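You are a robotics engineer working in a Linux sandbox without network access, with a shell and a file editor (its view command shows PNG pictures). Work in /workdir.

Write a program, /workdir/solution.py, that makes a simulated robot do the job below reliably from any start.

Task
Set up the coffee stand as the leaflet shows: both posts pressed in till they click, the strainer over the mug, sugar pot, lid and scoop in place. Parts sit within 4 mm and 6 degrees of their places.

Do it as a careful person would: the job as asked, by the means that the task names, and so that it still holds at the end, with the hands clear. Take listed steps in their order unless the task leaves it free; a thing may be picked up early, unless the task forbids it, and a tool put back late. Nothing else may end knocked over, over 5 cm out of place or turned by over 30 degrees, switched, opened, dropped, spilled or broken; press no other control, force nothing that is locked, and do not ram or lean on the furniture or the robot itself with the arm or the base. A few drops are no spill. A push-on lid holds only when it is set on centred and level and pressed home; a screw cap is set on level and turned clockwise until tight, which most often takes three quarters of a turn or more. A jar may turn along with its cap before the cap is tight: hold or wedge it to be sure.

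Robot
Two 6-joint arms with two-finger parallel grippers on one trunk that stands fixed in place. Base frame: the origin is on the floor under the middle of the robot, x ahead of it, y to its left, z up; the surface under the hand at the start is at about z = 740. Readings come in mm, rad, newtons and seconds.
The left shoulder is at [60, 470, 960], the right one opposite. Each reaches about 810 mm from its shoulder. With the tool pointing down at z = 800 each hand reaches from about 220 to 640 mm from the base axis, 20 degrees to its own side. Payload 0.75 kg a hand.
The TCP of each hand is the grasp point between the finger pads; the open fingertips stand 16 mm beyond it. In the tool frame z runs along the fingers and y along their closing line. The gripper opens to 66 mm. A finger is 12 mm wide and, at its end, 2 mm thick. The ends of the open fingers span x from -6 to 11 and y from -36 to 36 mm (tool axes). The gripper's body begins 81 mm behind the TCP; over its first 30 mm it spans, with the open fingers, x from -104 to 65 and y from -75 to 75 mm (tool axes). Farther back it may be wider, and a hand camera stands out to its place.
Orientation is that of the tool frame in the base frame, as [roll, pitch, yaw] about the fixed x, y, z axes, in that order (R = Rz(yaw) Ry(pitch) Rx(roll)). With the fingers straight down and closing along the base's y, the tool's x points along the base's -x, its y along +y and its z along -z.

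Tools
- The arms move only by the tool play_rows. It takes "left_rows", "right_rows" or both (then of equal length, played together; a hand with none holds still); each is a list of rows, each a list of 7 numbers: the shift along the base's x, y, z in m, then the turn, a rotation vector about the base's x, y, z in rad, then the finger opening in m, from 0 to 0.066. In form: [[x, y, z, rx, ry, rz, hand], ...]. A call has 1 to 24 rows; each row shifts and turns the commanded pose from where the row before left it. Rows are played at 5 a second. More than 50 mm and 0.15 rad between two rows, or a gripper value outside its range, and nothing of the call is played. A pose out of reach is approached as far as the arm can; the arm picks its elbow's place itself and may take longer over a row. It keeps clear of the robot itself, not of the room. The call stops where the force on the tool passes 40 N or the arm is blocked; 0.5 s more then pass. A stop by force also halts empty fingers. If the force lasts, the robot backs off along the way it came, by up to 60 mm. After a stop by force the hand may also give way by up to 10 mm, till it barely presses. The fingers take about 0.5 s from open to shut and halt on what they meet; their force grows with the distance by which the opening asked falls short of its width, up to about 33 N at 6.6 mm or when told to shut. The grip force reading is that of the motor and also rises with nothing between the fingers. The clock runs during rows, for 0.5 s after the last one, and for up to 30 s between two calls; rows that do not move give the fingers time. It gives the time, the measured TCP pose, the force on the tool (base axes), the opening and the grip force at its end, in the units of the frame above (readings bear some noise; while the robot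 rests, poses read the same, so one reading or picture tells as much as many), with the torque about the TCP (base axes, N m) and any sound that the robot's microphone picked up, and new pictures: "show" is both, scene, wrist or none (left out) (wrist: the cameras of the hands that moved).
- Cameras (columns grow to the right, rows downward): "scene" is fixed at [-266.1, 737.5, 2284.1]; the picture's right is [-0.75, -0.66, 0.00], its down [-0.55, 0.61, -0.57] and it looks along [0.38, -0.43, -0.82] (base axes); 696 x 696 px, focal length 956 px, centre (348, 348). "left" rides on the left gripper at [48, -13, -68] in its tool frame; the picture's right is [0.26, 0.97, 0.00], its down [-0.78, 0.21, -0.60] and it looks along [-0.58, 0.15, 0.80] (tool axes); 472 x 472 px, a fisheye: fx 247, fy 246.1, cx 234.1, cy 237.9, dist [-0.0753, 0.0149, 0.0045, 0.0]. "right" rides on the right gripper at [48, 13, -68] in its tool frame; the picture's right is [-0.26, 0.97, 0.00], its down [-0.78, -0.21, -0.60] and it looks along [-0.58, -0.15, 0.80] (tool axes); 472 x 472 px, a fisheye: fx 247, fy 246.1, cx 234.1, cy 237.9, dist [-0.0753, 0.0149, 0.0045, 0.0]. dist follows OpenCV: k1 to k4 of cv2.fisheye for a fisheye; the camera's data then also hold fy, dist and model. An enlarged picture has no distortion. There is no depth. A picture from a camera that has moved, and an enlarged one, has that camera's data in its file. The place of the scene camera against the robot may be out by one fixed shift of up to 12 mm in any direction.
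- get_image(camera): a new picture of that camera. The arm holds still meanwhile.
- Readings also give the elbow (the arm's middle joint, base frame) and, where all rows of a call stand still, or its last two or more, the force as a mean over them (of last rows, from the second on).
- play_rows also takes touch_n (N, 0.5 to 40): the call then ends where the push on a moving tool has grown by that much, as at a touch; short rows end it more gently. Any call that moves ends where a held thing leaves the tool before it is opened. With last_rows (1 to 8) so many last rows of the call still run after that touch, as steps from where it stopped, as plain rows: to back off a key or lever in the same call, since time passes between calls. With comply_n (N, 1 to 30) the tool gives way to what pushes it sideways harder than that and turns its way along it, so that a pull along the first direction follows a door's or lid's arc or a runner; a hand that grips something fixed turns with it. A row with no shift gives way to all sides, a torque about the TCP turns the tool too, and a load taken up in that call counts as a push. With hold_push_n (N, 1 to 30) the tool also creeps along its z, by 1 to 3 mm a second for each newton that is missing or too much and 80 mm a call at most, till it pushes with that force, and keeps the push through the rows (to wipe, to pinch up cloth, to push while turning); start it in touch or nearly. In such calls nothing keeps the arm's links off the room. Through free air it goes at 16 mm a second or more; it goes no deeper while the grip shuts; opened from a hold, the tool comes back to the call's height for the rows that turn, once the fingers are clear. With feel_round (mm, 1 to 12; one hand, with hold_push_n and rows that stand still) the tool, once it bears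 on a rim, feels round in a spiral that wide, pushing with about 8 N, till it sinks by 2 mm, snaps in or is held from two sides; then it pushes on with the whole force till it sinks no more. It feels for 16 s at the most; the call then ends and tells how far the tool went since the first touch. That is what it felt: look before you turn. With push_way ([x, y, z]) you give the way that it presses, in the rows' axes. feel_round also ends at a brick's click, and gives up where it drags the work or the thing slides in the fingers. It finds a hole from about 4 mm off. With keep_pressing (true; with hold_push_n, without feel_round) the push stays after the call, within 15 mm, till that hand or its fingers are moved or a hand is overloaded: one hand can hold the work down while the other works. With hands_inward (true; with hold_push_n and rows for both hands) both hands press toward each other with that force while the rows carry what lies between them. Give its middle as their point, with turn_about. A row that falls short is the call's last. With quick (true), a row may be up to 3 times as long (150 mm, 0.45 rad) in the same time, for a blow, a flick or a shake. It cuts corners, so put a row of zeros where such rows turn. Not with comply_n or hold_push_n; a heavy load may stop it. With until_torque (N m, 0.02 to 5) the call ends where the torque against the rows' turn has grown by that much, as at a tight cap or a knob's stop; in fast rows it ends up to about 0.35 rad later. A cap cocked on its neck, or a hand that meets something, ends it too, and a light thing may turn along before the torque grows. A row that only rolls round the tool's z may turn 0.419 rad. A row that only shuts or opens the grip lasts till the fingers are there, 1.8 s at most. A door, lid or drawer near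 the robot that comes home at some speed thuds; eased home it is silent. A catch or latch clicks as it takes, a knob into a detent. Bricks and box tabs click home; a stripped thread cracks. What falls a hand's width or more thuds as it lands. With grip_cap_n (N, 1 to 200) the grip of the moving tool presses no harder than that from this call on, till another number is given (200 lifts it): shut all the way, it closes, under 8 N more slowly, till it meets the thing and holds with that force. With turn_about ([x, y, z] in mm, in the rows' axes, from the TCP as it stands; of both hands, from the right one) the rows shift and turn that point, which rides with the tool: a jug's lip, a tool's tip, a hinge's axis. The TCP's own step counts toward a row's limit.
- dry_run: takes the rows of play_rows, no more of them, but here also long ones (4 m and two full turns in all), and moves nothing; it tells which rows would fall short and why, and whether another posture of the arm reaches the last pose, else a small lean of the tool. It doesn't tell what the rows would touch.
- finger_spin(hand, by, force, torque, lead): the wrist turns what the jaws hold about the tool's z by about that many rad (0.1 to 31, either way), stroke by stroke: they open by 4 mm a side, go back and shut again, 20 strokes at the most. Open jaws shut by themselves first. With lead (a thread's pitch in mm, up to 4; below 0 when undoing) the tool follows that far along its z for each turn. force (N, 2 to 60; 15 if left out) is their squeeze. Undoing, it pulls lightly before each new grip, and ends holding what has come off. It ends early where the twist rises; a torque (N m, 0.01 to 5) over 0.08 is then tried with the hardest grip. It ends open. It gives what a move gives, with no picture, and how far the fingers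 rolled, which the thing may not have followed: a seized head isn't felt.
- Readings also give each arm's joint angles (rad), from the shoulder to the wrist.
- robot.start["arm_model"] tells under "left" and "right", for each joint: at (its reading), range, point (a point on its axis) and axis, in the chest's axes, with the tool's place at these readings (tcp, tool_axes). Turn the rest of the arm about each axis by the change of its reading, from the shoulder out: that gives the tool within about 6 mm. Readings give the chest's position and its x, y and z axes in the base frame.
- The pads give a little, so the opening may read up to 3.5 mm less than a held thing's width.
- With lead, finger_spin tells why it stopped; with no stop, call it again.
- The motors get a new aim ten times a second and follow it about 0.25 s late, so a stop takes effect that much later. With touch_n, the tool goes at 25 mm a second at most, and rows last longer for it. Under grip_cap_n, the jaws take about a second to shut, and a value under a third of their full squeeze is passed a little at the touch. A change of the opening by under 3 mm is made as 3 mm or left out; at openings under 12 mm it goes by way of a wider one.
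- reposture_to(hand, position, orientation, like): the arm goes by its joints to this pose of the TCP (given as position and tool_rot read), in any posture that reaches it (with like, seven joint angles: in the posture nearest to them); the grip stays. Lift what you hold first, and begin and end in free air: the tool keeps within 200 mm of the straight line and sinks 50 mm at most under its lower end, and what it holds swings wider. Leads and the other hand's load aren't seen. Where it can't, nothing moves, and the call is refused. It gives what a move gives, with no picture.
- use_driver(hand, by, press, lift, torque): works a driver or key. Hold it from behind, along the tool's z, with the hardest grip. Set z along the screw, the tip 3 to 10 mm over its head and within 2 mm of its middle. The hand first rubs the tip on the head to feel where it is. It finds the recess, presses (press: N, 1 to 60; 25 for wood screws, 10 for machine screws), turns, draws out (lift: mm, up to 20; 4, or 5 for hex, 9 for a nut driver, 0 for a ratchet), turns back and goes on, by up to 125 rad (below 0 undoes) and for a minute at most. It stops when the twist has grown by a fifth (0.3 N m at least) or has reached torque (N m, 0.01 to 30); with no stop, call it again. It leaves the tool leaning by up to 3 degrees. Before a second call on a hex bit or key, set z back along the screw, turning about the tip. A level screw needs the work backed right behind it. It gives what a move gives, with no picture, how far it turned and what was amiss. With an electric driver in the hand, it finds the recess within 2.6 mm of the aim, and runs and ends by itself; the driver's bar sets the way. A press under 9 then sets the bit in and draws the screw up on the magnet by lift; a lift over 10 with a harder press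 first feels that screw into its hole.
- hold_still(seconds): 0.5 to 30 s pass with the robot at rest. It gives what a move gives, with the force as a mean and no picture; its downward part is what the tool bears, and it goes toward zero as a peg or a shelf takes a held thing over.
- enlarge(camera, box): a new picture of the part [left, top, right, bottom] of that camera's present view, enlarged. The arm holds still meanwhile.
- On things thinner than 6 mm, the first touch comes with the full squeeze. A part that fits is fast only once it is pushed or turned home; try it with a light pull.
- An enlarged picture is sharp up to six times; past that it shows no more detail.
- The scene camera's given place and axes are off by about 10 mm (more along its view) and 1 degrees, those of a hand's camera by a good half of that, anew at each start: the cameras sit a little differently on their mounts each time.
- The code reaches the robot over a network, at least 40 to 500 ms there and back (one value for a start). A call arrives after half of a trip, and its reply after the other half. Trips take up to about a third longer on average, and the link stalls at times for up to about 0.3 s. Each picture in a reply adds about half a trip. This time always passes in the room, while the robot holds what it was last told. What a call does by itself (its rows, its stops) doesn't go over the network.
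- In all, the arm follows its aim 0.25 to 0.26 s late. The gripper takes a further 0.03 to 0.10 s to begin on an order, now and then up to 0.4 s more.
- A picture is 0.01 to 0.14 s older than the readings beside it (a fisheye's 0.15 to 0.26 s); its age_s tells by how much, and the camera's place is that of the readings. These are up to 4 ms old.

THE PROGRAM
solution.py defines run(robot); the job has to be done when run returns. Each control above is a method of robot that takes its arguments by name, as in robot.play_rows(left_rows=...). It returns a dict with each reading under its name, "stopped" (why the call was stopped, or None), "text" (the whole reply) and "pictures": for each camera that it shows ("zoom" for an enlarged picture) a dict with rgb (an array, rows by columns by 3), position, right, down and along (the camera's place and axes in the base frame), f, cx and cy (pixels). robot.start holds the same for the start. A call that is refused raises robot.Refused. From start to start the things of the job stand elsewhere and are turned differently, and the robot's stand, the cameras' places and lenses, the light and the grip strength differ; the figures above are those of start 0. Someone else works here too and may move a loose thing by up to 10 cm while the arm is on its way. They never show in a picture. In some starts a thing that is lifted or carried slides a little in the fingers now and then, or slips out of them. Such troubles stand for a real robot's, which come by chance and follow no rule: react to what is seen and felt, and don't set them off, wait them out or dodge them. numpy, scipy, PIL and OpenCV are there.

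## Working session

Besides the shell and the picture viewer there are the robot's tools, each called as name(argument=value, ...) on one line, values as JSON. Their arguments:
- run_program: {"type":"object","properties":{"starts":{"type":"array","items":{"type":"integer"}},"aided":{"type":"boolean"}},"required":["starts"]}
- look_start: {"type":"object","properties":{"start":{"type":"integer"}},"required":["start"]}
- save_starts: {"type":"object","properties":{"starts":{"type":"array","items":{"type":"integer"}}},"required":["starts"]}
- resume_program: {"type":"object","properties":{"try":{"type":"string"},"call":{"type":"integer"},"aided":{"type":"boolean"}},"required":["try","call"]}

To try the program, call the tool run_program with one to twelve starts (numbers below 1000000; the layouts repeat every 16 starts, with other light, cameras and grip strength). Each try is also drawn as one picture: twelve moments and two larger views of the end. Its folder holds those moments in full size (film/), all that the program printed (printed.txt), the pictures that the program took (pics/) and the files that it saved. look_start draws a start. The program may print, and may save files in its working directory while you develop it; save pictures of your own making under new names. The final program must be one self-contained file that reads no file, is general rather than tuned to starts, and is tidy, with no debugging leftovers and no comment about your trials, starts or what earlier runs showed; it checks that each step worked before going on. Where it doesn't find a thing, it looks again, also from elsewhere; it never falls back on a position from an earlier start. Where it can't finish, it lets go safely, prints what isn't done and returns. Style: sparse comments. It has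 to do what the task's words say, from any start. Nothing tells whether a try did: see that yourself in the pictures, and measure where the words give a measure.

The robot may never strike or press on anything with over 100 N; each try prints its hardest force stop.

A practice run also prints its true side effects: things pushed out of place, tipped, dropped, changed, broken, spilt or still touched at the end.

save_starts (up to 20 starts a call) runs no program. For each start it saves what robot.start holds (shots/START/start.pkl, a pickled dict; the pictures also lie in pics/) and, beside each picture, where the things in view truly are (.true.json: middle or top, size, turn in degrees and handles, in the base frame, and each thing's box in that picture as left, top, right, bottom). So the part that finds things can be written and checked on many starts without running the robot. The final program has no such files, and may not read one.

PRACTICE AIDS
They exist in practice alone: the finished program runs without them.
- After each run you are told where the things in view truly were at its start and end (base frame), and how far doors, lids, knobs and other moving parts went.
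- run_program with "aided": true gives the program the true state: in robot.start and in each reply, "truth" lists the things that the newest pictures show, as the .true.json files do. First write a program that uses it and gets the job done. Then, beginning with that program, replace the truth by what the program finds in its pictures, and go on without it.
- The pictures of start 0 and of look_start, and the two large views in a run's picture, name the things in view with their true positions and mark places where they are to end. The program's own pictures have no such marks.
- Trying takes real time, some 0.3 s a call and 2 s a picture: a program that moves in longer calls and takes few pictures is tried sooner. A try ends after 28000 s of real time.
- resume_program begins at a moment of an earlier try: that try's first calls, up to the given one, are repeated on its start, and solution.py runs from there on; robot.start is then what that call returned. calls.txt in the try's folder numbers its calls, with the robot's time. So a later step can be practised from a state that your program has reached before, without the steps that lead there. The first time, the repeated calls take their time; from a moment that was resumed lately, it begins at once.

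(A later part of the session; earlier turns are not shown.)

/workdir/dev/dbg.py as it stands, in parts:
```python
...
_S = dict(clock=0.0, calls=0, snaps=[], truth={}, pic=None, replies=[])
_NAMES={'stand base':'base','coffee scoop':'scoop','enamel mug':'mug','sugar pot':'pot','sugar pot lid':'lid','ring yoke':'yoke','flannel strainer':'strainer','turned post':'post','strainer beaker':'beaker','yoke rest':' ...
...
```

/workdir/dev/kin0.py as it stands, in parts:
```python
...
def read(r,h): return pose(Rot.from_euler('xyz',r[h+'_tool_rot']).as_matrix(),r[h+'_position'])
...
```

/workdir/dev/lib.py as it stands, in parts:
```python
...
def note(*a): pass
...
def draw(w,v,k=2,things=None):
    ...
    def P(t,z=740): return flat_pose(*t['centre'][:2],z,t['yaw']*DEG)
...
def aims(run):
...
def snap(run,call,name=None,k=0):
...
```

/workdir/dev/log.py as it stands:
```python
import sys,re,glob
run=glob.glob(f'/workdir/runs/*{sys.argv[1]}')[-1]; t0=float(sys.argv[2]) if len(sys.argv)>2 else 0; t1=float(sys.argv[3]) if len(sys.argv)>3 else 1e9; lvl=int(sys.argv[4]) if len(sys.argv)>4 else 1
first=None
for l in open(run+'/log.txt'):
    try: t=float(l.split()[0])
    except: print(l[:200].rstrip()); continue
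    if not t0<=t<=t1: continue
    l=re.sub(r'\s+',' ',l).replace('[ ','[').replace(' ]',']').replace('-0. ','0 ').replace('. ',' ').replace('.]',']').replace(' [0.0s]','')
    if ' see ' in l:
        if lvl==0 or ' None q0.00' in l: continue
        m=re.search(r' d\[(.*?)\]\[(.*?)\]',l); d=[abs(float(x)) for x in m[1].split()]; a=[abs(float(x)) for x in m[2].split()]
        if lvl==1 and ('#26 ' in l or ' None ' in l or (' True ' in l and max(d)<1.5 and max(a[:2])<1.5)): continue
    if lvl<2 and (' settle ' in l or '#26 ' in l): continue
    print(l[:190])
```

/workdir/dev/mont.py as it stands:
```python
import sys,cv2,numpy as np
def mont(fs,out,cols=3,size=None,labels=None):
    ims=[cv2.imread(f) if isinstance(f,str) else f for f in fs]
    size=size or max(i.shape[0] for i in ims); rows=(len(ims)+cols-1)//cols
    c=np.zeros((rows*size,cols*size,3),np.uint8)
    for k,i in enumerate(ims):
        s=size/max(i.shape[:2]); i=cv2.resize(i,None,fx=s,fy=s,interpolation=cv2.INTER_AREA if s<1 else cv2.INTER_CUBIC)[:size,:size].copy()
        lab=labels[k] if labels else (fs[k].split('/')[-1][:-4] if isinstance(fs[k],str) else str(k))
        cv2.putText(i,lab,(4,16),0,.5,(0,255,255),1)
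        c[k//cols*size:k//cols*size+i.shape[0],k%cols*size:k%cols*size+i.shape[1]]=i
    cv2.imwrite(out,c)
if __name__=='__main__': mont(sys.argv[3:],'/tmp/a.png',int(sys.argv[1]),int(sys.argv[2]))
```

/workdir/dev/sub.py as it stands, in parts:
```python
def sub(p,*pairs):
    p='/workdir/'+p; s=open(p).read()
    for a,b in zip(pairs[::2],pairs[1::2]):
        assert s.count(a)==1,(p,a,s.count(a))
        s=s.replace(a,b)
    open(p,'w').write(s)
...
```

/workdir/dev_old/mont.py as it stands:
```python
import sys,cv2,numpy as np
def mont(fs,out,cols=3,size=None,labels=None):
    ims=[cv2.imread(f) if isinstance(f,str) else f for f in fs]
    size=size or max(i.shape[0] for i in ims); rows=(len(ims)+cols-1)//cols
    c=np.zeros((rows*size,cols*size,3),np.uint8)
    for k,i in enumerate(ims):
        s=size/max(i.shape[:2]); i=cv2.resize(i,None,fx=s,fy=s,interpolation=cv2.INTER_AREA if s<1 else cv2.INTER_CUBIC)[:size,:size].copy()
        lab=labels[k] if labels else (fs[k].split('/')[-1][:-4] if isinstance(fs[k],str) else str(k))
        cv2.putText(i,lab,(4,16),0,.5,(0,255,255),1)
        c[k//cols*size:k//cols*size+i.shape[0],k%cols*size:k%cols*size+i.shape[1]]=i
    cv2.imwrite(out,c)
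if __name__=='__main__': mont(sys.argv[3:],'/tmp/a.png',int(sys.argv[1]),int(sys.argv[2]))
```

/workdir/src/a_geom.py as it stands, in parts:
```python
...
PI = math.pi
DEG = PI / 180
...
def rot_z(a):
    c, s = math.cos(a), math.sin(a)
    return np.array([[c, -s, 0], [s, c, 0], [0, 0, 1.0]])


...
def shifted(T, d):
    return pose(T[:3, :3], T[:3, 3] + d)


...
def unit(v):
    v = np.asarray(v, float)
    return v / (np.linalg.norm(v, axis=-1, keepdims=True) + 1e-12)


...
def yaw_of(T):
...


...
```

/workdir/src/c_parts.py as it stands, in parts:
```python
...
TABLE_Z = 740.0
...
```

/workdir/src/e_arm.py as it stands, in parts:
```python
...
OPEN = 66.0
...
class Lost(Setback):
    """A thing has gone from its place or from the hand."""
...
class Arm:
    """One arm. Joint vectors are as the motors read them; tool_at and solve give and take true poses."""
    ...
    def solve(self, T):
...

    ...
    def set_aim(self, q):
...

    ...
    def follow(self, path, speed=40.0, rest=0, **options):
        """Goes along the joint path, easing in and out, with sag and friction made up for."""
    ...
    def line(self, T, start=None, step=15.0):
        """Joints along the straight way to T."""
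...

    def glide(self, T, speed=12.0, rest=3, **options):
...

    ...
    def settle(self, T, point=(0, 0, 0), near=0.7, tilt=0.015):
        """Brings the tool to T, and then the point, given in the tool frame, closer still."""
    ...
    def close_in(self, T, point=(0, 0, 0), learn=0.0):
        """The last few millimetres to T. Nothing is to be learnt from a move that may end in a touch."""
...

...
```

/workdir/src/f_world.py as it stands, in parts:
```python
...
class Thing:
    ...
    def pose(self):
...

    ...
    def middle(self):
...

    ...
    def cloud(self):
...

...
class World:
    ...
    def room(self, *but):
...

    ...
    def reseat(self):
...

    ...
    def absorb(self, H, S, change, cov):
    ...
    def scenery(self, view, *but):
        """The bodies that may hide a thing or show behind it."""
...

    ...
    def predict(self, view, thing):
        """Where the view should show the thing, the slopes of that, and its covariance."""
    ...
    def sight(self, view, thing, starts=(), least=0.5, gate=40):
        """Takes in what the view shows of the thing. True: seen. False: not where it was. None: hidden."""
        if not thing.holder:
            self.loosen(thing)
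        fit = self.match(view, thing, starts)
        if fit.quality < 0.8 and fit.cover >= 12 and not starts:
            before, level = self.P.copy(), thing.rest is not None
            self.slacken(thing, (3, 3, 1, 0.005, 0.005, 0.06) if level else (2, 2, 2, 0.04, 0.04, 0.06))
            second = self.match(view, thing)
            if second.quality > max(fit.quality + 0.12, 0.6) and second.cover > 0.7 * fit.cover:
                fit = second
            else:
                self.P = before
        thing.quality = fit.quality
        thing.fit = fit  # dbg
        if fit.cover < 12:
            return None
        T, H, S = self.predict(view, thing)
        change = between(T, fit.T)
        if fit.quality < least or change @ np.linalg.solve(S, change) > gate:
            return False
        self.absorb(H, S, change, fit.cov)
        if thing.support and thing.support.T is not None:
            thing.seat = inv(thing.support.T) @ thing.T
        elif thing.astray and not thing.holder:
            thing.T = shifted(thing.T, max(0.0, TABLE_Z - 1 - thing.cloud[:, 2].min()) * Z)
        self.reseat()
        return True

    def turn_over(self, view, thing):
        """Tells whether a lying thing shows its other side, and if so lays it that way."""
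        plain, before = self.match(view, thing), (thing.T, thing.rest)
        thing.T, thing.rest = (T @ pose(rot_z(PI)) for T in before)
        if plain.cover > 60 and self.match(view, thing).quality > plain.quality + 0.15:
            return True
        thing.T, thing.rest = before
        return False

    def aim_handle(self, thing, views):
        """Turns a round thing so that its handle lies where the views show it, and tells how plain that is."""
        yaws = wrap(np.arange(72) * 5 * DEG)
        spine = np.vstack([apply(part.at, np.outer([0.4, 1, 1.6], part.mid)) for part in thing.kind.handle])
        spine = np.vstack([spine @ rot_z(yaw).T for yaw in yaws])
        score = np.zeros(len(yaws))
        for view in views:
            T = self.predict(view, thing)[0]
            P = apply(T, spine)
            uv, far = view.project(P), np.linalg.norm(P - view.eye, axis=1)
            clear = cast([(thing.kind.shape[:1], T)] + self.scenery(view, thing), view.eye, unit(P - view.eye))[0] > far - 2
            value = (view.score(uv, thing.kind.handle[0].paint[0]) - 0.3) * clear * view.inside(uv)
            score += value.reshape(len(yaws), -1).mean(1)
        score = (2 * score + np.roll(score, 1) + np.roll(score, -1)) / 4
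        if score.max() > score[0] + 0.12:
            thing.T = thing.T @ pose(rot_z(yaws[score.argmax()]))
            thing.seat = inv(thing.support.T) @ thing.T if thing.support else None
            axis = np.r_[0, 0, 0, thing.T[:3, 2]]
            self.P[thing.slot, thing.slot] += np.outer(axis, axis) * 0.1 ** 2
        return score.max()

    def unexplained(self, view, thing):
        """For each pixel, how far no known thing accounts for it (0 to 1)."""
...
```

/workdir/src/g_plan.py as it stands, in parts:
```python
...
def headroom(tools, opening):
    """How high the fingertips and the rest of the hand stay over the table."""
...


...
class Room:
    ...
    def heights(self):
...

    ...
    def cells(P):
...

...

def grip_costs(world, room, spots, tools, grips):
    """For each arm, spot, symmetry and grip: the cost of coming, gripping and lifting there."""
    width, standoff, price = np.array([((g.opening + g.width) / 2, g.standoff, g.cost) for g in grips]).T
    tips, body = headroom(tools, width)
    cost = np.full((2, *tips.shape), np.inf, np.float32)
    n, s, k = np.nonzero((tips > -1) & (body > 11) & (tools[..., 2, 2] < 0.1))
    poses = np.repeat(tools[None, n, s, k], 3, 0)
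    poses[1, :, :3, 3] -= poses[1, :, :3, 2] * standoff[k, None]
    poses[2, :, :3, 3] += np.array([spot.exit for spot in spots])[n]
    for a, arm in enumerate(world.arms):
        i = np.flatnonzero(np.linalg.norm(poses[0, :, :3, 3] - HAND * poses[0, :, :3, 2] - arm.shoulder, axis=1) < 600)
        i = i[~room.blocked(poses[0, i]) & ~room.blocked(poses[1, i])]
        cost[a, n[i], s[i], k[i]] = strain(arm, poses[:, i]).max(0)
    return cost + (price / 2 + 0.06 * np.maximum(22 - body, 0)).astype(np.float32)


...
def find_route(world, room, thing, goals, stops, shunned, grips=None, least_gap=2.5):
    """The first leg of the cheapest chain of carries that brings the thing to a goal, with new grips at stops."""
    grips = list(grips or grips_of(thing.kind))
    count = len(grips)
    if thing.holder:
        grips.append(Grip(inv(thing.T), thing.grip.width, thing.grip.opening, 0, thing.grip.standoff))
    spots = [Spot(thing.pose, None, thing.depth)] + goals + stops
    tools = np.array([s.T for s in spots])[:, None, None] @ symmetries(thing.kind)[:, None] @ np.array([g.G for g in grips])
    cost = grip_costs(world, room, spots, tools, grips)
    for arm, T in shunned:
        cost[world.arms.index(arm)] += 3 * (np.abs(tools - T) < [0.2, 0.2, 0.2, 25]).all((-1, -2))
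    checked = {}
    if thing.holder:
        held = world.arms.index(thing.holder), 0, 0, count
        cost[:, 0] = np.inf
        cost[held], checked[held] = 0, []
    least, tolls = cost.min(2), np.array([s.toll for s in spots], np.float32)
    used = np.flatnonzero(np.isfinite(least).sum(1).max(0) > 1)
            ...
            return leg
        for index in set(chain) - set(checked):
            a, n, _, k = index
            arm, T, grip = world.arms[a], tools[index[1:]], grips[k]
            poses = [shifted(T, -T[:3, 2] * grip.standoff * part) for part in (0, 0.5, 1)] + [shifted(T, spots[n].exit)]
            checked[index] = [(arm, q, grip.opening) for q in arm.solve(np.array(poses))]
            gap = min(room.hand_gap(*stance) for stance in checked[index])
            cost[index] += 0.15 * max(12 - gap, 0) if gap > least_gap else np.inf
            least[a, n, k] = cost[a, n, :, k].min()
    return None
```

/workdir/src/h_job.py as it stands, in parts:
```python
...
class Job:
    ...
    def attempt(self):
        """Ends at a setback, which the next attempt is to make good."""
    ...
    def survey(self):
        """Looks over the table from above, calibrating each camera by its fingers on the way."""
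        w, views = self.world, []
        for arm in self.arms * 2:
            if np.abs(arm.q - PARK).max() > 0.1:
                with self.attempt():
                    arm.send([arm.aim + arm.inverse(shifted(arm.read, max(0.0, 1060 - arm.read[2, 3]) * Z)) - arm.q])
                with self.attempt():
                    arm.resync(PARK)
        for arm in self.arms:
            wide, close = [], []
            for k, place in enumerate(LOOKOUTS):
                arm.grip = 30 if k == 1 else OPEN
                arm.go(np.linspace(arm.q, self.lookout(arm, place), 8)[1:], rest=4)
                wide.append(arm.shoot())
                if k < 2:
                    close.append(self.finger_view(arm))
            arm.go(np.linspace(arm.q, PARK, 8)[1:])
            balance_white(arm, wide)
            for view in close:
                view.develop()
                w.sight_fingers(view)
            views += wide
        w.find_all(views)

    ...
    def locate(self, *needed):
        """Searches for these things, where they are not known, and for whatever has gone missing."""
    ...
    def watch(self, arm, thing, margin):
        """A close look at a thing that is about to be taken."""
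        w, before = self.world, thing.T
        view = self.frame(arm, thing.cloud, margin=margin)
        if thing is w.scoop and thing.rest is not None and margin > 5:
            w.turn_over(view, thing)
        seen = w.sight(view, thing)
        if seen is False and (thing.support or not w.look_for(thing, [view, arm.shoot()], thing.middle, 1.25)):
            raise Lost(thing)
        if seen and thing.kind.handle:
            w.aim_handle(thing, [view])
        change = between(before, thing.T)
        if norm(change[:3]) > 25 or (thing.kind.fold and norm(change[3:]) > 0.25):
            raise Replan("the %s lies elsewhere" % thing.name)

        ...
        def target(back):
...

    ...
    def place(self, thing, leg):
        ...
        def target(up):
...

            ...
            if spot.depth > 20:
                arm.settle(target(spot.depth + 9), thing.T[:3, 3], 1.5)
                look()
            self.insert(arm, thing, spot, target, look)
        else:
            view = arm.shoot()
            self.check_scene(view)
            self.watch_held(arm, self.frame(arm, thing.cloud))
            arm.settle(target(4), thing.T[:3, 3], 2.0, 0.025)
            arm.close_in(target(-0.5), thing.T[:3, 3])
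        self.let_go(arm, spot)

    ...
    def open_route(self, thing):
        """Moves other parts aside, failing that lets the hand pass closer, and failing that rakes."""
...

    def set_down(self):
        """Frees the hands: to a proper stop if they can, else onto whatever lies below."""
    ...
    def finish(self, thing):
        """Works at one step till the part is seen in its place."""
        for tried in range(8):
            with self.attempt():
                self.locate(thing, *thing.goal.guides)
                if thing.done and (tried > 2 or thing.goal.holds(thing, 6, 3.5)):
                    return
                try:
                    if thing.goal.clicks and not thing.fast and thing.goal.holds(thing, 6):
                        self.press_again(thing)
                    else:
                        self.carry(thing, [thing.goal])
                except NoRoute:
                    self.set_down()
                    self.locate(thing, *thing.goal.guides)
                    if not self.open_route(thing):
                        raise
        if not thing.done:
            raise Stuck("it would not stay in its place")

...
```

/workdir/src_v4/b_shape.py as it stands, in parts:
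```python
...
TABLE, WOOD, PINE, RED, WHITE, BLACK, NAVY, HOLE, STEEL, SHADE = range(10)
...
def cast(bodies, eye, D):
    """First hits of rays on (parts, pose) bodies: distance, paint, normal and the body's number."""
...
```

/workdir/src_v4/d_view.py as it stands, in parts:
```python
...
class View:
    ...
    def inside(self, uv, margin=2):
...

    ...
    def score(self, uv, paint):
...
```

```bash
cd /workdir && cat > dev/ev.sh <<'E'
for r in $*; do echo == $r; grep -E "SETBACK|STOP|REMEDY|drawn|REFUSED|DROP|=====|Trace|Error| press |thud|find .* [1-9]\.[0-9]* up" runs/$r/log.txt | grep -v "#26 " | cut -c1-170 | sed 's/  */ /g'; done
E
sh dev/ev.sh 014_start3 014_start8 014_start12; python3 dev/log.py 014_start5 541 660 2 | cut -c1-180 | head -50
```

```text
== 014_start3
 117.2 #54 ===== mug
 170.6 #82 ===== pot
 170.6 #82 REMEDY make_room lid False [0.9s]
 170.6 #82 REMEDY open_route lid True [0.9s]
 170.6 #82 REMEDY make_room lid False [5.2s]
 293.8 #134 drawn [ 9.4 -34.6 1. ] 5.0 [13.4 5.9 -2.5]
 296.4 #136 find lid 1.55 up[ 0. -0. 1.] of 1 [0.4s]
 324.6 #152 REMEDY rake lid True [22.4s]
 324.6 #152 REMEDY open_route lid True [27.6s]
 337.3 #159 find lid 1.65 up[0. 0. 1.] of 1 [1.2s]
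 380.2 #182 ===== lid
 509.5 #242 ===== scoop
 539.2 #256 press 13 1.0 [ 8.6 -8. 19.1] None True
 545.7 #261 ===== post_b
 598.0 #289 press 11 2.4 [ 3.3 -4.1 15.7] None True
 605.4 #294 ===== post_a
 649.8 #320 ===== yoke
 772.1 #385 ===== strainer
== 014_start8
 120.8 #55 ===== mug
 133.2 #63 find pot 1.37 up[0. 0. 1.] of 1 [0.3s]
 138.9 #65 SETBACK the pot lies elsewhere
 190.7 #94 ===== pot
 241.0 #122 ===== lid
 241.0 #122 REMEDY make_room scoop False [0.8s]
 241.0 #122 REMEDY open_route scoop True [0.8s]
 241.0 #122 REMEDY make_room scoop False [1.9s]
 315.4 #148 drawn [-67.5 68.6 -3.4] 0.4 [ 6.7 -4.5 -4. ]
 318.0 #150 find scoop 1.56 up[0. 1. 0.] of 1 [0.5s]
 357.4 #167 REMEDY rake scoop True [15.8s]
 357.4 #167 REMEDY open_route scoop True [17.7s]
 473.0 #222 ===== scoop
 527.2 #248 press 11 0.2 [ 0.2 -1. 15.6] None True
 534.9 #253 ===== post_b
 582.5 #278 press 11 -0.3 [ 5.3 -7.1 15.8] None True
 590.0 #283 ===== post_a
 642.8 #313 ===== yoke
 764.8 #376 ===== strainer
== 014_start12
 107.8 #53 ===== mug
 159.8 #81 ===== pot
 203.6 #108 ===== lid
 266.3 #137 REMEDY make_room scoop True [9.7s]
 266.3 #137 REMEDY open_route scoop True [9.7s]
 298.9 #151 STOP play_rows stopped in row 17 (left hand): the held thing left the tool; the commanded pose is now the measured one
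 298.9 #151 TEXT heard: thud
 298.9 #151 SETBACK the scoop is not where it was
 310.3 #156 find scoop 1.59 up[ 0. -1. -0.] of 2 [0.3s]
 310.3 #156 find scoop 1.57 up[ 0. -1. -0.2] of 4 [0.5s]
 374.9 #173 STOP play_rows stopped in row 1 (left hand): the force on the tool changed by as much as was asked; the commanded pose now lies on the row's line, as far alon
 374.9 #173 SETBACK the scoop is not where it was
 382.0 #176 find scoop 1.47 up[ 0. -1. -0.] of 2 [0.6s]
 382.0 #176 find scoop 1.48 up[ 0.1 -1. -0.2] of 4 [0.9s]
 445.4 #202 REMEDY make_room scoop True [18.0s]
 445.4 #202 REMEDY open_route scoop True [18.0s]
 452.6 #206 find scoop 1.58 up[-0. 1. -0.] of 2 [1.4s]
 452.6 #206 find scoop 1.63 up[-0.4 0.9 -0.2] of 4 [1.3s]
 452.6 #206 SETBACK the scoop lies elsewhere
 506.0 #225 STOP play_rows stopped in row 4 (right hand): the force on the tool changed by as much as was asked; the commanded pose now lies on the row's line, as far alo
 506.0 #225 SETBACK the scoop is not where it was
 521.8 #231 find scoop 1.75 up[ 0. -1. -0.] of 2 [0.5s]
 521.8 #231 REMEDY make_room scoop False [38.1s]
 521.8 #231 REMEDY open_route scoop True [38.1s]
 665.6 #290 ===== scoop
 717.6 #317 press 11 -3.1 [ 0.2 -1.2 13. ] None True
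 724.6 #322 ===== post_b
 773.7 #350 press 11 0.7 [-3.9 5.8 13.1] None True
 780.7 #355 ===== post_a
 810.9 #371 STOP play_rows stopped in row 7 (right hand): the held thing left the tool; the commanded pose is now the measured one
 810.9 #371 SETBACK the yoke is not where it was
 823.9 #376 find yoke 1.58 up[-0. -0. 1.] of 1 [0.4s]
 873.1 #406 ===== yoke
 925.6 #437 ===== strainer
 556.1 #310 see base p310 True q0.92 c92 d[1.7 0.4 1.5][0.1 0 -0.1] err[7.5 2.8 0.2] true[559.0, -22.0, 752.0] yaw-87/-87 tilt0/0 
 556.1 #310 see mug p310 True q0.68 c77 d[-0.3 0.1 -0.3][-0.2 -0.2 0.8] err[7.2 2.3 0.4] true[548.0, 12.0, 786.0] yaw-87/-85 tilt0/0 
 556.1 #310 see lid p310 True q0.75 c32 d[-0.3 -0.3 -0.1][0.1 -0.1 -0] err[7.9 3.4 -0.6] true[545.0, -105.0, 811.0] yaw-167/134 tilt0/1 
 556.1 #310 see scoop p310 True q0.95 c30 d[0.7 -0.5 -0.3][0.3 0 -0.1] err[8.1 3.3 -0.2] true[600.0, -106.0, 800.0] yaw-86/-86 tilt0/0 
 556.1 #310 see post_a p310 None q1.00 c7 d[0 0 0][0 0 0] err[7 2.5 0.1] true[554.0, 71.0, 829.0] yaw-28/-87 tilt0/0 
 556.1 #310 see post_b p310 True q0.91 c25 d[-0.2 -0.5 -0.3][0 0 -0] err[7.8 2.3 -0.2] true[560.0, -45.0, 829.0] yaw-37/-87 tilt0/0 
 556.1 #311 see strainer p311 True q0.97 c219 d[-0.4 0.1 -0.4][-0.1 0.1 -0.2] err[9.2 2.8 -0.1] true[622.0, -261.0, 796.0] yaw-24/-23 tilt0/0 
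 556.1 #311 SETBACK the strainer lies elsewhere 
 556.1 #311 PLAN strainer right cost1.8 w11.4 gc0.8 lean36>36 to yoke[563.8 15.1 906.1] 
 561.3 #313 see scoop p313 True q0.94 c16 d[-0.2 -0.8 -0.2][0.1 0.1 0.3] err[8.3 2.8 -0.2] true[600.0, -106.0, 800.0] yaw-86/-86 tilt0/0 
 561.3 #314 see strainer p314 True q0.67 c187 d[-0.1 -0.7 1.9][0.1 0 -0.5] err[12 47.8 0.6] true[622.0, -261.0, 796.0] yaw-24/-164 tilt0/0 
 561.3 #314 SETBACK the strainer lies elsewhere 
 561.3 #314 PLAN strainer right cost1.7 w11.4 gc0.8 lean36>36 to yoke[563.9 15.1 905.9] 
 567.1 #316 see base p316 True q0.87 c84 d[-0.1 -0.3 -0.1][0 -0.2 0.1] err[7.6 2.7 -0] true[559.0, -22.0, 752.0] yaw-87/-86 tilt0/0 
 567.1 #316 see mug p316 True q0.76 c77 d[0 -0.4 -0.6][-0.2 0.3 0] err[7.3 1.8 -0.1] true[548.0, 12.0, 786.0] yaw-87/-85 tilt0/0 
 567.1 #316 see lid p316 True q0.74 c36 d[0.1 -0.1 -0.1][0.1 0 -0] err[8.1 3.2 -0.9] true[545.0, -105.0, 811.0] yaw-167/134 tilt0/1 
 567.1 #316 see scoop p316 True q0.90 c31 d[0.4 -0.3 0][-0.1 -0.1 0.2] err[8.6 2.7 -0.3] true[600.0, -106.0, 800.0] yaw-86/-86 tilt0/0 
 567.1 #316 see post_b p316 True q0.97 c28 d[-0.2 0.1 0][0 0.4 0] err[8.3 2.3 -0.3] true[560.0, -45.0, 829.0] yaw-37/-86 tilt0/0 
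 567.1 #317 see strainer p317 True q0.67 c187 d[0 0 0][-0.2 0.1 -0.2] err[-4.4 18.2 0.4] true[622.0, -261.0, 796.0] yaw-24/-74 tilt0/0 
 567.1 #317 SETBACK the strainer lies elsewhere 
 567.1 #317 PLAN strainer right cost1.4 w11.4 gc0.4 lean38>38 to yoke[563.6 15.1 905.7] 
 574.9 #320 see base p320 True q0.82 c93 d[0.8 0 0.5][0 0.1 -0.1] err[7.8 2.7 0] true[559.0, -22.0, 752.0] yaw-87/-86 tilt0/0 
 574.9 #320 see mug p320 True q0.70 c78 d[-0.1 0.3 -0][-0.1 0 0.1] err[7.6 2 0] true[548.0, 12.0, 786.0] yaw-87/-85 tilt0/1 
 574.9 #320 see lid p320 True q0.75 c32 d[-0.2 0 -0][0.1 -0.1 -0] err[8.2 3.1 -0.9] true[545.0, -105.0, 811.0] yaw-167/134 tilt0/1 
 574.9 #320 see scoop p320 True q0.93 c30 d[-0.1 0 0.1][0 -0.1 -0.1] err[8.6 2.6 -0.4] true[600.0, -106.0, 800.0] yaw-86/-86 tilt0/0 
 574.9 #320 see post_a p320 None q1.00 c7 d[0 0 0][0 0 0] err[7.3 2.5 0] true[554.0, 71.0, 829.0] yaw-28/-86 tilt0/0 
 574.9 #320 see post_b p320 True q0.90 c24 d[0 -0.3 -0.2][0.1 -0.2 -0] err[8.3 1.9 -0.4] true[560.0, -45.0, 829.0] yaw-37/-86 tilt0/0 
 574.9 #321 see strainer p321 True q0.97 c218 d[0 0.3 -0.8][0.1 -0.1 0.6] err[9.4 2.9 -0.1] true[622.0, -261.0, 796.0] yaw-24/-23 tilt0/0 
 574.9 #321 SETBACK the strainer lies elsewhere 
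 574.9 #321 PLAN strainer right cost1.8 w11.4 gc0.8 lean36>36 to yoke[563.9 15 905.9] 
 580.3 #323 see scoop p323 True q0.93 c15 d[-0.9 0.1 -0.6][-0.1 0.1 0.1] err[8.3 2.7 -0.4] true[600.0, -106.0, 800.0] yaw-86/-86 tilt0/0 
 580.3 #324 see strainer p324 True q0.68 c187 d[-0.2 -0.3 1.2][0.1 0 -0.1] err[12 47.9 0.4] true[622.0, -261.0, 796.0] yaw-24/-164 tilt0/0 
 580.3 #324 SETBACK the strainer lies elsewhere 
 580.3 #324 PLAN strainer right cost1.7 w11.4 gc0.8 lean36>36 to yoke[564 15 905.8] 
 586.0 #326 see base p326 True q0.91 c107 d[-0.1 -0.5 -0.1][-0.1 -0.2 0.1] err[7.6 2.7 -0] true[559.0, -22.0, 752.0] yaw-87/-86 tilt0/0 
 586.0 #326 see mug p326 True q0.76 c77 d[-0.1 -0.2 -0.6][-0.1 0.3 0.1] err[7.4 1.7 -0.4] true[548.0, 12.0, 786.0] yaw-87/-85 tilt0/1 
 586.0 #326 see lid p326 True q0.76 c38 d[0.3 -0.2 -0.1][0 0 0] err[8.2 3 -1] true[545.0, -105.0, 811.0] yaw-167/134 tilt0/1 
 586.0 #326 see scoop p326 True q0.90 c33 d[0.6 -0.4 -0][0 0 0.3] err[8.7 2.4 -0.4] true[600.0, -106.0, 800.0] yaw-86/-85 tilt0/0 
 586.0 #326 see post_b p326 True q0.97 c27 d[-0.1 -0.2 -0.1][0.1 0.3 0] err[8.4 1.6 -0.6] true[560.0, -45.0, 829.0] yaw-37/-86 tilt0/0 
 586.0 #327 see strainer p327 True q0.68 c186 d[0.3 -0.3 0.2][-0.1 0 0] err[-4.2 17.9 0.4] true[622.0, -261.0, 796.0] yaw-24/-74 tilt0/0 
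 586.0 #327 SETBACK the strainer lies elsewhere 
 586.0 #327 PLAN strainer right cost1.4 w11.4 gc0.4 lean38>38 to yoke[563.4 15 905.7] 
 593.7 #330 see base p330 True q0.84 c94 d[0.8 -0.1 0.4][0 0.2 -0.1] err[7.7 2.7 0] true[559.0, -22.0, 752.0] yaw-87/-86 tilt0/0 
 593.7 #330 see mug p330 True q0.71 c77 d[0 0.4 0.1][0.1 0 -0] err[7.5 1.9 -0.2] true[548.0, 12.0, 786.0] yaw-87/-85 tilt0/1 
 593.7 #330 see lid p330 True q0.77 c32 d[-0.2 0 -0][0.1 -0.1 -0] err[8.1 2.8 -1] true[545.0, -105.0, 811.0] yaw-167/134 tilt0/1 
 593.7 #330 see scoop p330 True q0.92 c30 d[-0.3 0 0.1][0 0 -0.1] err[8.5 2.3 -0.4] true[600.0, -106.0, 800.0] yaw-86/-86 tilt0/0 
 593.7 #330 see post_a p330 None q1.00 c7 d[0 0 0][0 0 0] err[7.2 2.4 -0] true[554.0, 71.0, 829.0] yaw-28/-86 tilt0/0 
 593.7 #330 see post_b p330 True q0.90 c24 d[0.1 0 -0.1][0 -0.2 -0] err[8.2 1.5 -0.6] true[560.0, -45.0, 829.0] yaw-37/-86 tilt0/0 
 593.7 #331 see strainer p331 True q0.97 c218 d[-0.2 0.2 -0.9][0 0 0.1] err[9.4 2.8 -0.2] true[622.0, -261.0, 796.0] yaw-24/-23 tilt0/0 
 593.7 #331 SETBACK the strainer lies elsewhere 
```

```bash
cd /workdir && cat > /tmp/t.py <<'E'
exec(open('/workdir/dev/lib.py').read())
ims=[]
for c in (311,321,314):
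    w,v,t=snap('014_start5',c,'strainer'); t.T=t.fitT; ims.append(draw(w,v,2,[t])); ims.append(cv2.cvtColor((v.S[...,WOOD]*255).astype(np.uint8),cv2.COLOR_GRAY2BGR))
mont(ims,'/tmp/a.png',4,400,list('abcdef'))
E
OMP_NUM_THREADS=1 python3 /tmp/t.py; python3 dev/log.py 014_start12 266 530 1 | cut -c1-170
```

```text
 266.3 #137 see post_a p137 True q0.97 c104 d[0.5 -0.3 -2.4][-0.3 0 0] err[0 1.1 0.4] true[568.0, 159.0, 827.0] yaw-97/84 tilt0/0 
 266.3 #137 REMEDY make_room scoop True [9.7s] 
 266.3 #137 REMEDY open_route scoop True [9.7s] 
 266.3 #137 PLAN scoop left cost8.2 w30 gc2.5 lean35>55 to base[355.7 -63.5 748] [1.9s] 
 286.5 #147 at [-0.1 0 -0.1] [-10.8 2.3 2.8] 
 288.4 #148 grip 0 -> 27.2 f[-6.2 1.6 3] 
 291.0 #150 see scoop* p150 True q0.98 c154 d[-0.9 -2.4 0.7][-0.9 0.8 -1.4] err[-1.5 1.5 -0.3] true[688.0, 220.0, 769.0] yaw-147/-146 tilt90/91 
 291.0 #150 PLAN scoop left cost4.1 w30 gc0.0 lean36>55 to base[355.3 -63.3 748] [2.5s] 
 298.9 #151 STOP play_rows stopped in row 17 (left hand): the held thing left the tool; the commanded pose is now the measured one 
 298.9 #151 TEXT heard: thud 
 298.9 #151 SETBACK the scoop is not where it was 
 300.4 #152 grip 44 -> 43.9 f[-1.9 1.4 -0.9] 
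 310.3 #156 see base p156 True q0.98 c124 d[0.5 1.5 0.4][0.2 -0.2 0.1] err[0.2 0.8 -0.1] true[447.0, -73.0, 752.0] yaw151/152 tilt0/0 
 310.3 #156 seated scoop [] 
 310.3 #156 find scoop 1.59 up[0 -1 -0] of 2 [0.3s] 
 310.3 #156 find scoop 0.00 upNone of 0 
 310.3 #156 see scoop p156 True q0.96 c28 d[7.7 4.7 8.1][-2 4.1 -2.2] err[9.1 2.6 -1.7] true[515.0, -1.0, 757.0] yaw-62/-65 tilt105/104 
 310.3 #156 find scoop 1.57 up[0 -1 -0.2] of 4 [0.5s] 
 310.3 #156 PLAN scoop left cost7.8 w12 gc1.5 lean25>24 to None[319 365 746] [8.6s] 
 332.6 #161 see base p161 True q0.98 c95 d[-0.9 -1.4 3][-0.4 0.3 -0] err[0.3 1 0.7] true[447.0, -73.0, 752.0] yaw151/151 tilt0/0 
 332.6 #162 see scoop p162 True q0.99 c110 d[-9.1 1.2 5.7][-0.5 1.4 -0.6] err[0.8 3.4 3.9] true[515.0, -1.0, 757.0] yaw-62/-65 tilt105/105 
 336.2 #164 see scoop p164 True q0.97 c156 d[-1 -1 -2.4][0.1 0.1 -0.2] err[0.7 2.7 2.7] true[515.0, -1.0, 757.0] yaw-62/-65 tilt105/105 
 345.2 #169 at [-0.8 0.6 1.4] [-10 9.4 1.6] 
 347.0 #170 grip 0 -> 10.6 f[-1 1.3 2.1] 
 349.6 #172 PLAN scoop none [12.3s] 
 349.6 #172 PLAN scoop none [11.2s] 
 374.9 #173 STOP play_rows stopped in row 1 (left hand): the force on the tool changed by as much as was asked; the commanded pose now lies on the row's line, as far alon
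 374.9 #173 SETBACK the scoop is not where it was 
 376.4 #174 grip 21.0 -> 20.5 f[-5.8 5.4 -0.1] 
 382.0 #176 see base p176 True q0.97 c122 d[4.1 1.1 1.9][0.1 -0.5 0.2] err[0.9 1.3 0.2] true[447.0, -73.0, 752.0] yaw151/152 tilt0/0 
 382.0 #176 see mug p176 False q0.45 c139 d[0 0 0][0 0 0] err[0.9 1.9 -0.1] true[483.0, -81.0, 786.0] yaw152/153 tilt0/0 
 382.0 #176 seated scoop [] 
 382.0 #176 find scoop 1.47 up[0 -1 -0] of 2 [0.6s] 
 382.0 #176 find scoop 0.00 upNone of 0 
 382.0 #176 see scoop p176 True q0.94 c29 d[10.6 4.2 11.9][-1.8 5.6 -2.4] err[11.9 1.7 -2.3] true[511.0, -3.0, 757.0] yaw-71/-75 tilt105/103 
 382.0 #176 find scoop 1.48 up[0.1 -1 -0.2] of 4 [0.9s] 
 382.0 #176 PLAN scoop left cost7.8 w12 gc1.7 lean25>29 to None[320 246.9 746] [5.2s] 
 382.0 #176 PLAN scoop left cost7.9 w12 gc1.7 lean25>29 to None[319 365 746] [4.5s] 
 382.0 #176 PLAN scoop left cost7.8 w12 gc1.7 lean25>29 to None[320 246.9 746] [4.9s] 
 382.0 #176 PLAN yoke left cost0.1 w32 gc0.1 lean1>0 to None[295 95 740] [0.6s] 
 382.0 #176 PLAN yoke left cost0.1 w32 gc0.1 lean1>0 to None[295 95 740] [0.1s] 
 424.5 #190 at [0.9 -0.7 0.4] [-5.4 5.7 3.2] 
 426.4 #191 grip 0 -> 31.4 f[-5 5 2.1] 
 428.9 #193 PLAN yoke left cost0.0 w32 gc0.0 lean0>0 to None[295 95 740] [0.1s] 
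 432.1 #196 see yoke* p196 True q0.93 c401 d[0.3 0.1 -2.2][1.1 -2 0.1] err[-1.2 0.8 -0.2] true[300.0, 92.0, 800.0] yaw30/30 tilt4/3 
 442.5 #200 grip 48.0 -> 46.7 f[-1.7 3.1 6.5] 
 445.4 #202 REMEDY make_room scoop True [18.0s] 
 445.4 #202 REMEDY open_route scoop True [18.0s] 
 445.4 #202 PLAN scoop left cost8.0 w12 gc1.7 lean25>24 to None[294 315 746] [3.5s] 
 452.6 #205 see scoop p205 False q0.98 c107 d[0 0 0][0 0 0] err[12 1.7 -2.3] true[511.0, -3.0, 757.0] yaw-71/-75 tilt105/103 
 452.6 #206 find scoop 1.58 up[0 1 -0] of 2 [1.4s] 
 452.6 #206 find scoop 0.00 upNone of 0 
 452.6 #206 find scoop 1.63 up[-0.4 0.9 -0.2] of 4 [1.3s] 
 452.6 #206 SETBACK the scoop lies elsewhere 
 452.6 #206 PLAN scoop right cost8.4 w12 gc1.0 lean27>37 to None[421 -275 746] [2.9s] 
 475.9 #212 see base p212 True q0.97 c79 d[-2.4 -0.7 -0.8][-0.1 0.2 -0.1] err[-0.2 1.2 0.1] true[447.0, -73.0, 752.0] yaw151/152 tilt0/0 
 475.9 #213 see scoop p213 True q0.81 c123 d[-1.2 -2.6 -2.7][0.6 0.7 -0.8] err[-0.7 3.3 4.6] true[511.0, -3.0, 757.0] yaw-71/86 tilt105/100 
 490.2 #221 at [0 -0.4 0.5] [-3.1 -4.1 2] 
 492.2 #222 grip 0 -> 10.6 f[-5.6 -7.8 2.5] 
 494.6 #224 PLAN scoop none [3.1s] 
 494.6 #224 PLAN scoop none [4.9s] 
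 506.0 #225 STOP play_rows stopped in row 4 (right hand): the force on the tool changed by as much as was asked; the commanded pose now lies on the row's line, as far alo
 506.0 #225 SETBACK the scoop is not where it was 
 507.5 #226 grip 22 -> 21.7 f[-3.1 -4.5 -0.8] 
 521.8 #231 seated scoop [] 
 521.8 #231 see scoop p231 True q0.91 c36 d[-1.5 -0.2 1][0.1 -0.2 0.1] err[-1.9 2.4 -0] true[510.0, 0.0, 746.0] yaw-76/-76 tilt90/90 
 521.8 #231 find scoop 1.75 up[0 -1 -0] of 2 [0.5s] 
 521.8 #231 find scoop 0.00 upNone of 0 
 521.8 #231 find scoop 0.00 upNone of 4 [0.4s] 
 521.8 #231 PLAN scoop left cost7.7 w12 gc1.5 lean22>22 to None[320 246.9 746] [4.3s] 
 521.8 #231 PLAN scoop left cost7.7 w12 gc1.5 lean22>22 to None[294 315 746] [3.5s] 
 521.8 #231 PLAN scoop left cost7.7 w12 gc1.5 lean22>22 to None[320 246.9 746] [3.7s] 
 521.8 #231 PLAN scoop left cost7.7 w12 gc1.5 lean22>22 to None[294 315 746] [3.3s] 
 521.8 #231 PLAN scoop left cost7.7 w12 gc1.5 lean22>22 to None[294 315 746] [3.4s] 
 521.8 #231 PLAN scoop left cost7.7 w12 gc1.5 lean22>22 to None[320 246.9 746] [3.3s] 
 521.8 #231 PLAN scoop left cost7.7 w12 gc1.5 lean22>22 to None[294 315 746] [3.3s] 
 521.8 #231 PLAN scoop left cost7.7 w12 gc1.5 lean22>22 to None[294 315 746] [3.2s] 
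 521.8 #231 PLAN scoop left cost7.7 w12 gc1.5 lean22>22 to None[320 246.9 746] [3.2s] 
 521.8 #231 PLAN scoop left cost7.7 w12 gc1.5 lean22>22 to None[320 246.9 746] [3.4s] 
 521.8 #231 PLAN scoop left cost7.7 w12 gc1.5 lean22>22 to None[294 315 746] [3.3s] 
 521.8 #231 REMEDY make_room scoop False [38.1s] 
 521.8 #231 REMEDY open_route scoop True [38.1s] 
 521.8 #231 PLAN scoop left cost7.7 w12 gc1.5 lean22>22 to None[294 315 746] [3.4s] 
```

View /tmp/a.png

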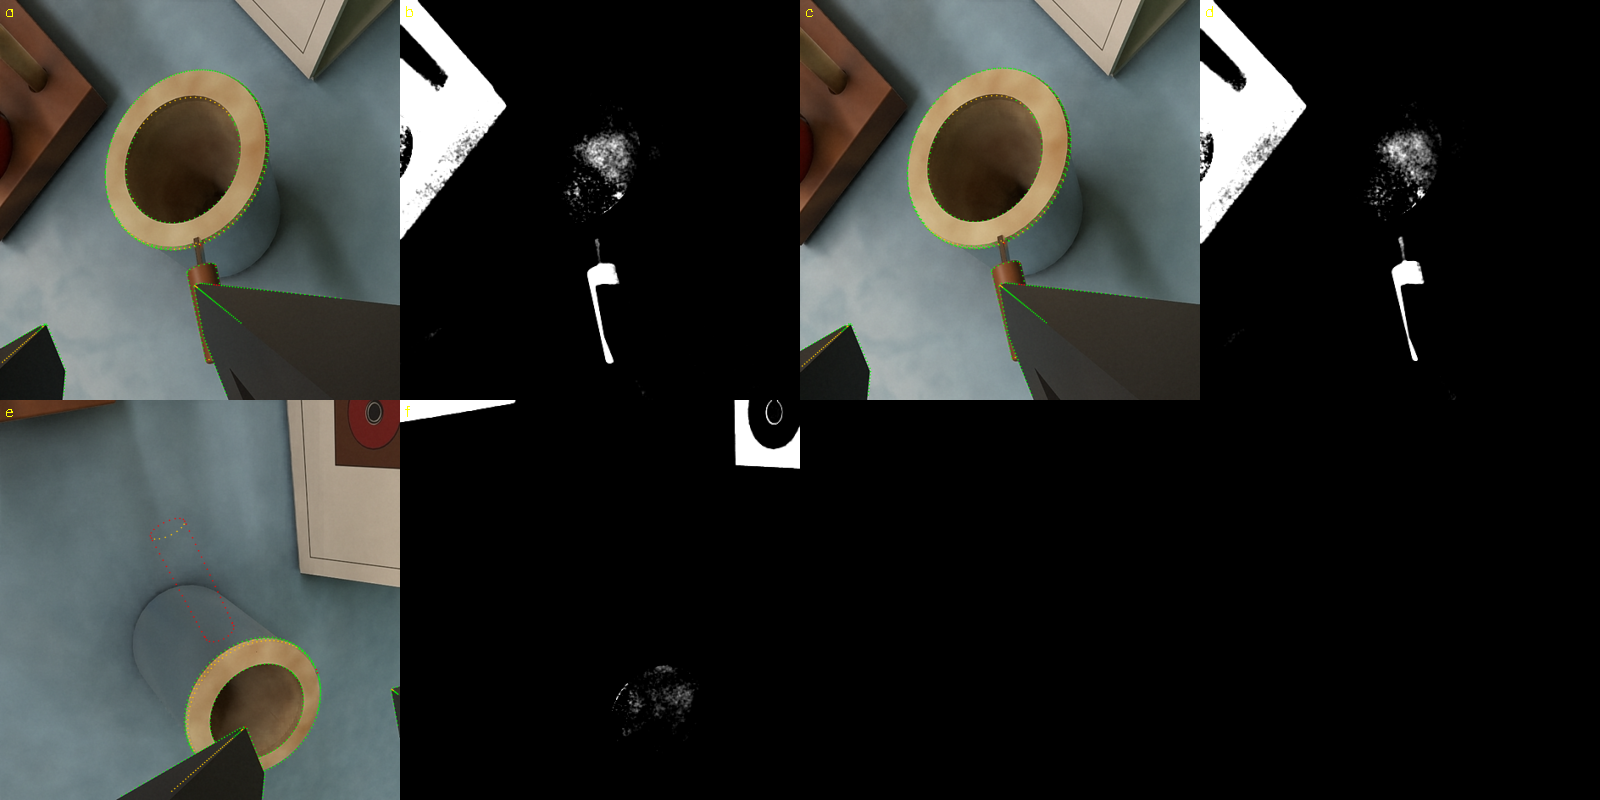

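```bash
cd /workdir && cat > /tmp/e.py <<'E'
exec(open('/workdir/dev/sub.py').read())
sub('src/f_world.py',
'''            clear = cast([(thing.kind.shape[:1], T)] + self.scenery(view, thing), view.eye, unit(P - view.eye))[0] > far - 2
            value = (view.score(uv, thing.kind.handle[0].paint[0]) - 0.3) * clear * view.inside(uv)
''','''            clear = cast([(thing.kind.shape[:1], T)] + self.scenery(view, thing), view.eye, unit(P - view.eye))[0] > far - 2
            ij = np.clip(uv.astype(int), 0, view.size - 1)
            value = (view.score(uv, thing.kind.handle[0].paint[0]) - 0.3) * clear * view.inside(uv)
            value *= np.where(value > 0, self.unexplained(view, thing)[ij[:, 1], ij[:, 0]], 1)
''',
'''        if fit.quality < least or change @ np.linalg.solve(S, change) > gate:
            return False
''','''        if change @ np.linalg.solve(S, change) > gate:
            if thing.holder or fit.quality < 0.85 or fit.cover < 40:
                return False
            self.P[thing.slot, thing.slot] += np.outer(change, change)
            T, H, S = self.predict(view, thing)
        if fit.quality < least:
            return False
''',
'''        elif thing.astray and not thing.holder:
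            thing.T = shifted(thing.T, max(0.0, TABLE_Z - 1 - thing.cloud[:, 2].min()) * Z)
        self.reseat()
        return True
''','''        elif thing.astray and thing.rest is None and not thing.holder:
            self.ground(thing)
        self.reseat()
        return True

    def ground(self, thing):
        """A fallen thing that comes near the table touches it."""
        lowest = thing.cloud[thing.cloud[:, 2].argmin()]
        if lowest[2] < TABLE_Z + 11:
            H = np.zeros((1, len(self.P)))
            H[0, thing.slot] = np.r_[Z, np.cross(lowest - thing.T[:3, 3], Z)]
            S = H @ self.P @ H.T + 0.3
            share = S / (S + 1.5)
            self.absorb(H, S, share[0] * (TABLE_Z - lowest[2]), (1 - share) * S)
''',
'''        thing.T, thing.rest = (T @ pose(rot_z(PI)) for T in before)
''','''        thing.T, thing.rest = (None if T is None else T @ pose(rot_z(PI)) for T in before)
''')
sub('src/h_job.py',
'if thing is w.scoop and thing.rest is not None and margin > 5:','if thing is w.scoop and not thing.support and margin > 5:',
'''            arm.settle(target(4), thing.T[:3, 3], 2.0, 0.025)
            arm.close_in(target(-0.5), thing.T[:3, 3])
''','''            low = max(-0.5, -headroom(target(0), arm.opening)[0])
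            arm.settle(target(low + 4.5), thing.T[:3, 3], 2.0, 0.025)
            arm.close_in(target(low), thing.T[:3, 3])
''',
'''                with self.attempt():
                    arm.follow(arm.line(shifted(arm.tool, (TABLE_Z - arm.held.cloud[:, 2].min()) * Z)), 5, 2, touch_n=8)
                    raise Lost(arm.held)
''','''                room, P = self.world.room(), arm.held.cloud
                drop = (P[:, 2] - np.maximum(room.heights[room.cells(P)], TABLE_Z)).min()
                with self.attempt():
                    arm.glide(shifted(arm.tool, -max(0, min(drop, *headroom(arm.tool, arm.opening))) * Z), 8)
''',
'''                    self.set_down()
                    self.locate(thing, *thing.goal.guides)
                    if not self.open_route(thing):
                        raise
''','''                    if thing.holder:
                        self.set_down()
                    elif not self.open_route(thing):
                        raise
''')
sub('src/g_plan.py',
'''def grip_costs(world, room, spots, tools, grips):
    """For each arm, spot, symmetry and grip: the cost of coming, gripping and lifting there."""
''','''def grip_costs(world, room, spots, tools, grips, held=False):
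    """For each arm, spot, symmetry and grip: the cost of coming, gripping and lifting there.

    If the thing is held, that is the last grip, and may be opened a little over the table."""
''',
'''    cost = np.full((2, *tips.shape), np.inf, np.float32)
''','''    if held:
        short = np.clip(-tips[..., -1], 0, 9)
        tips[..., -1] += short
        body[..., -1] += short
    cost = np.full((2, *tips.shape), np.inf, np.float32)
''',
'cost = grip_costs(world, room, spots, tools, grips)\n    for arm','cost = grip_costs(world, room, spots, tools, grips, bool(thing.holder))\n    for arm',
'''            least[a, n, k] = cost[a, n, :, k].min()
    return None''','''            least[a, n, k] = cost[a, n, :, k].min()
    note("route: out of patience", len(used))
    return None''')
E
python3 /tmp/e.py; cat > dev/drop.py <<'E'


# ======== practice: let go of parts on purpose in mid-carry
_D = dict(armed=False, done=set(), rng=None, k=None)
_place = Job.place
def _pl(j, t, leg):
    if _D['rng'] is None: _D['rng'] = np.random.default_rng(int(abs(j.arms[0].robot.start['left_position'][0]) * 1000) + SEED)
    if t.name not in _D['done'] and t.name.split('_')[0] in DROPS and (leg.spot is t.goal or _D['rng'].random() < 0.5):
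        _D['armed'] = True
    try: return _place(j, t, leg)
    finally: _D['armed'] = False
Job.place = _pl
_send, _row = Arm.send, Arm.row
def _sn(a, aims, rest=0, **k):
    if not (_D['armed'] and a.held and len(aims) >= 4): return _send(a, aims, rest, **k)
    t, n = a.held, int(_D['rng'].integers(1, len(aims)))
    _D['armed'] = False; _D['done'].add(t.name); _D['k'] = n
    try: _send(a, aims[:n + 3], 2, **k)
    except Lost: pass
    _D['k'] = None; a.set_aim(a.q)
    note('DROP', t.name, n, 'of', len(aims), t.middle)
    raise Lost(t)
def _rw(a, T):
    if _D['k'] is not None:
        _D['k'] -= 1
        if _D['k'] < 0: a.grip = min(OPEN, a.width + 9)
    return _row(a, T)
Arm.send, Arm.row = _sn, _rw
_search = Job.search
def _se(j, t):
    _search(j, t)
    tr = [x for x in _S['truth'] if _NAMES.get(x['name']) == t.name.split('_')[0]]
    note('DROP found', t.name, None if t.T is None else (t.middle.round(), t.T[2, :3].round(2), t.support and t.support.name), [(x['centre'], x['tilt']) for x in tr])
Job.search = _se
E
printf 'SEED = 1\nDROPS = "mug pot lid scoop post yoke strainer".split()\n' > /tmp/opt.py; sh dev/mk.sh dev/drop.py /tmp/opt.py; cat > /tmp/t.py <<'E'
exec(open('/workdir/dev/lib.py').read())
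for c in (311,321,314,317):
    w,v,t=snap('014_start5',c,'strainer'); w.sight(v,t); y=yaw_of(t.T); sc=w.aim_handle(t,[v]); print(c,y/DEG,yaw_of(t.T)/DEG,sc)
E
OMP_NUM_THREADS=1 python3 /tmp/t.py
```

```text
311 -23.397366341026466 -23.397366341026466 0.018710779026150703
321 -23.450454168771774 -23.450454168771774 0.09166666679084301
314 -163.87222285069112 -73.8722228506911 0.0
317 -74.10044328969332 -24.100443289693334 0.6002114713191986
```

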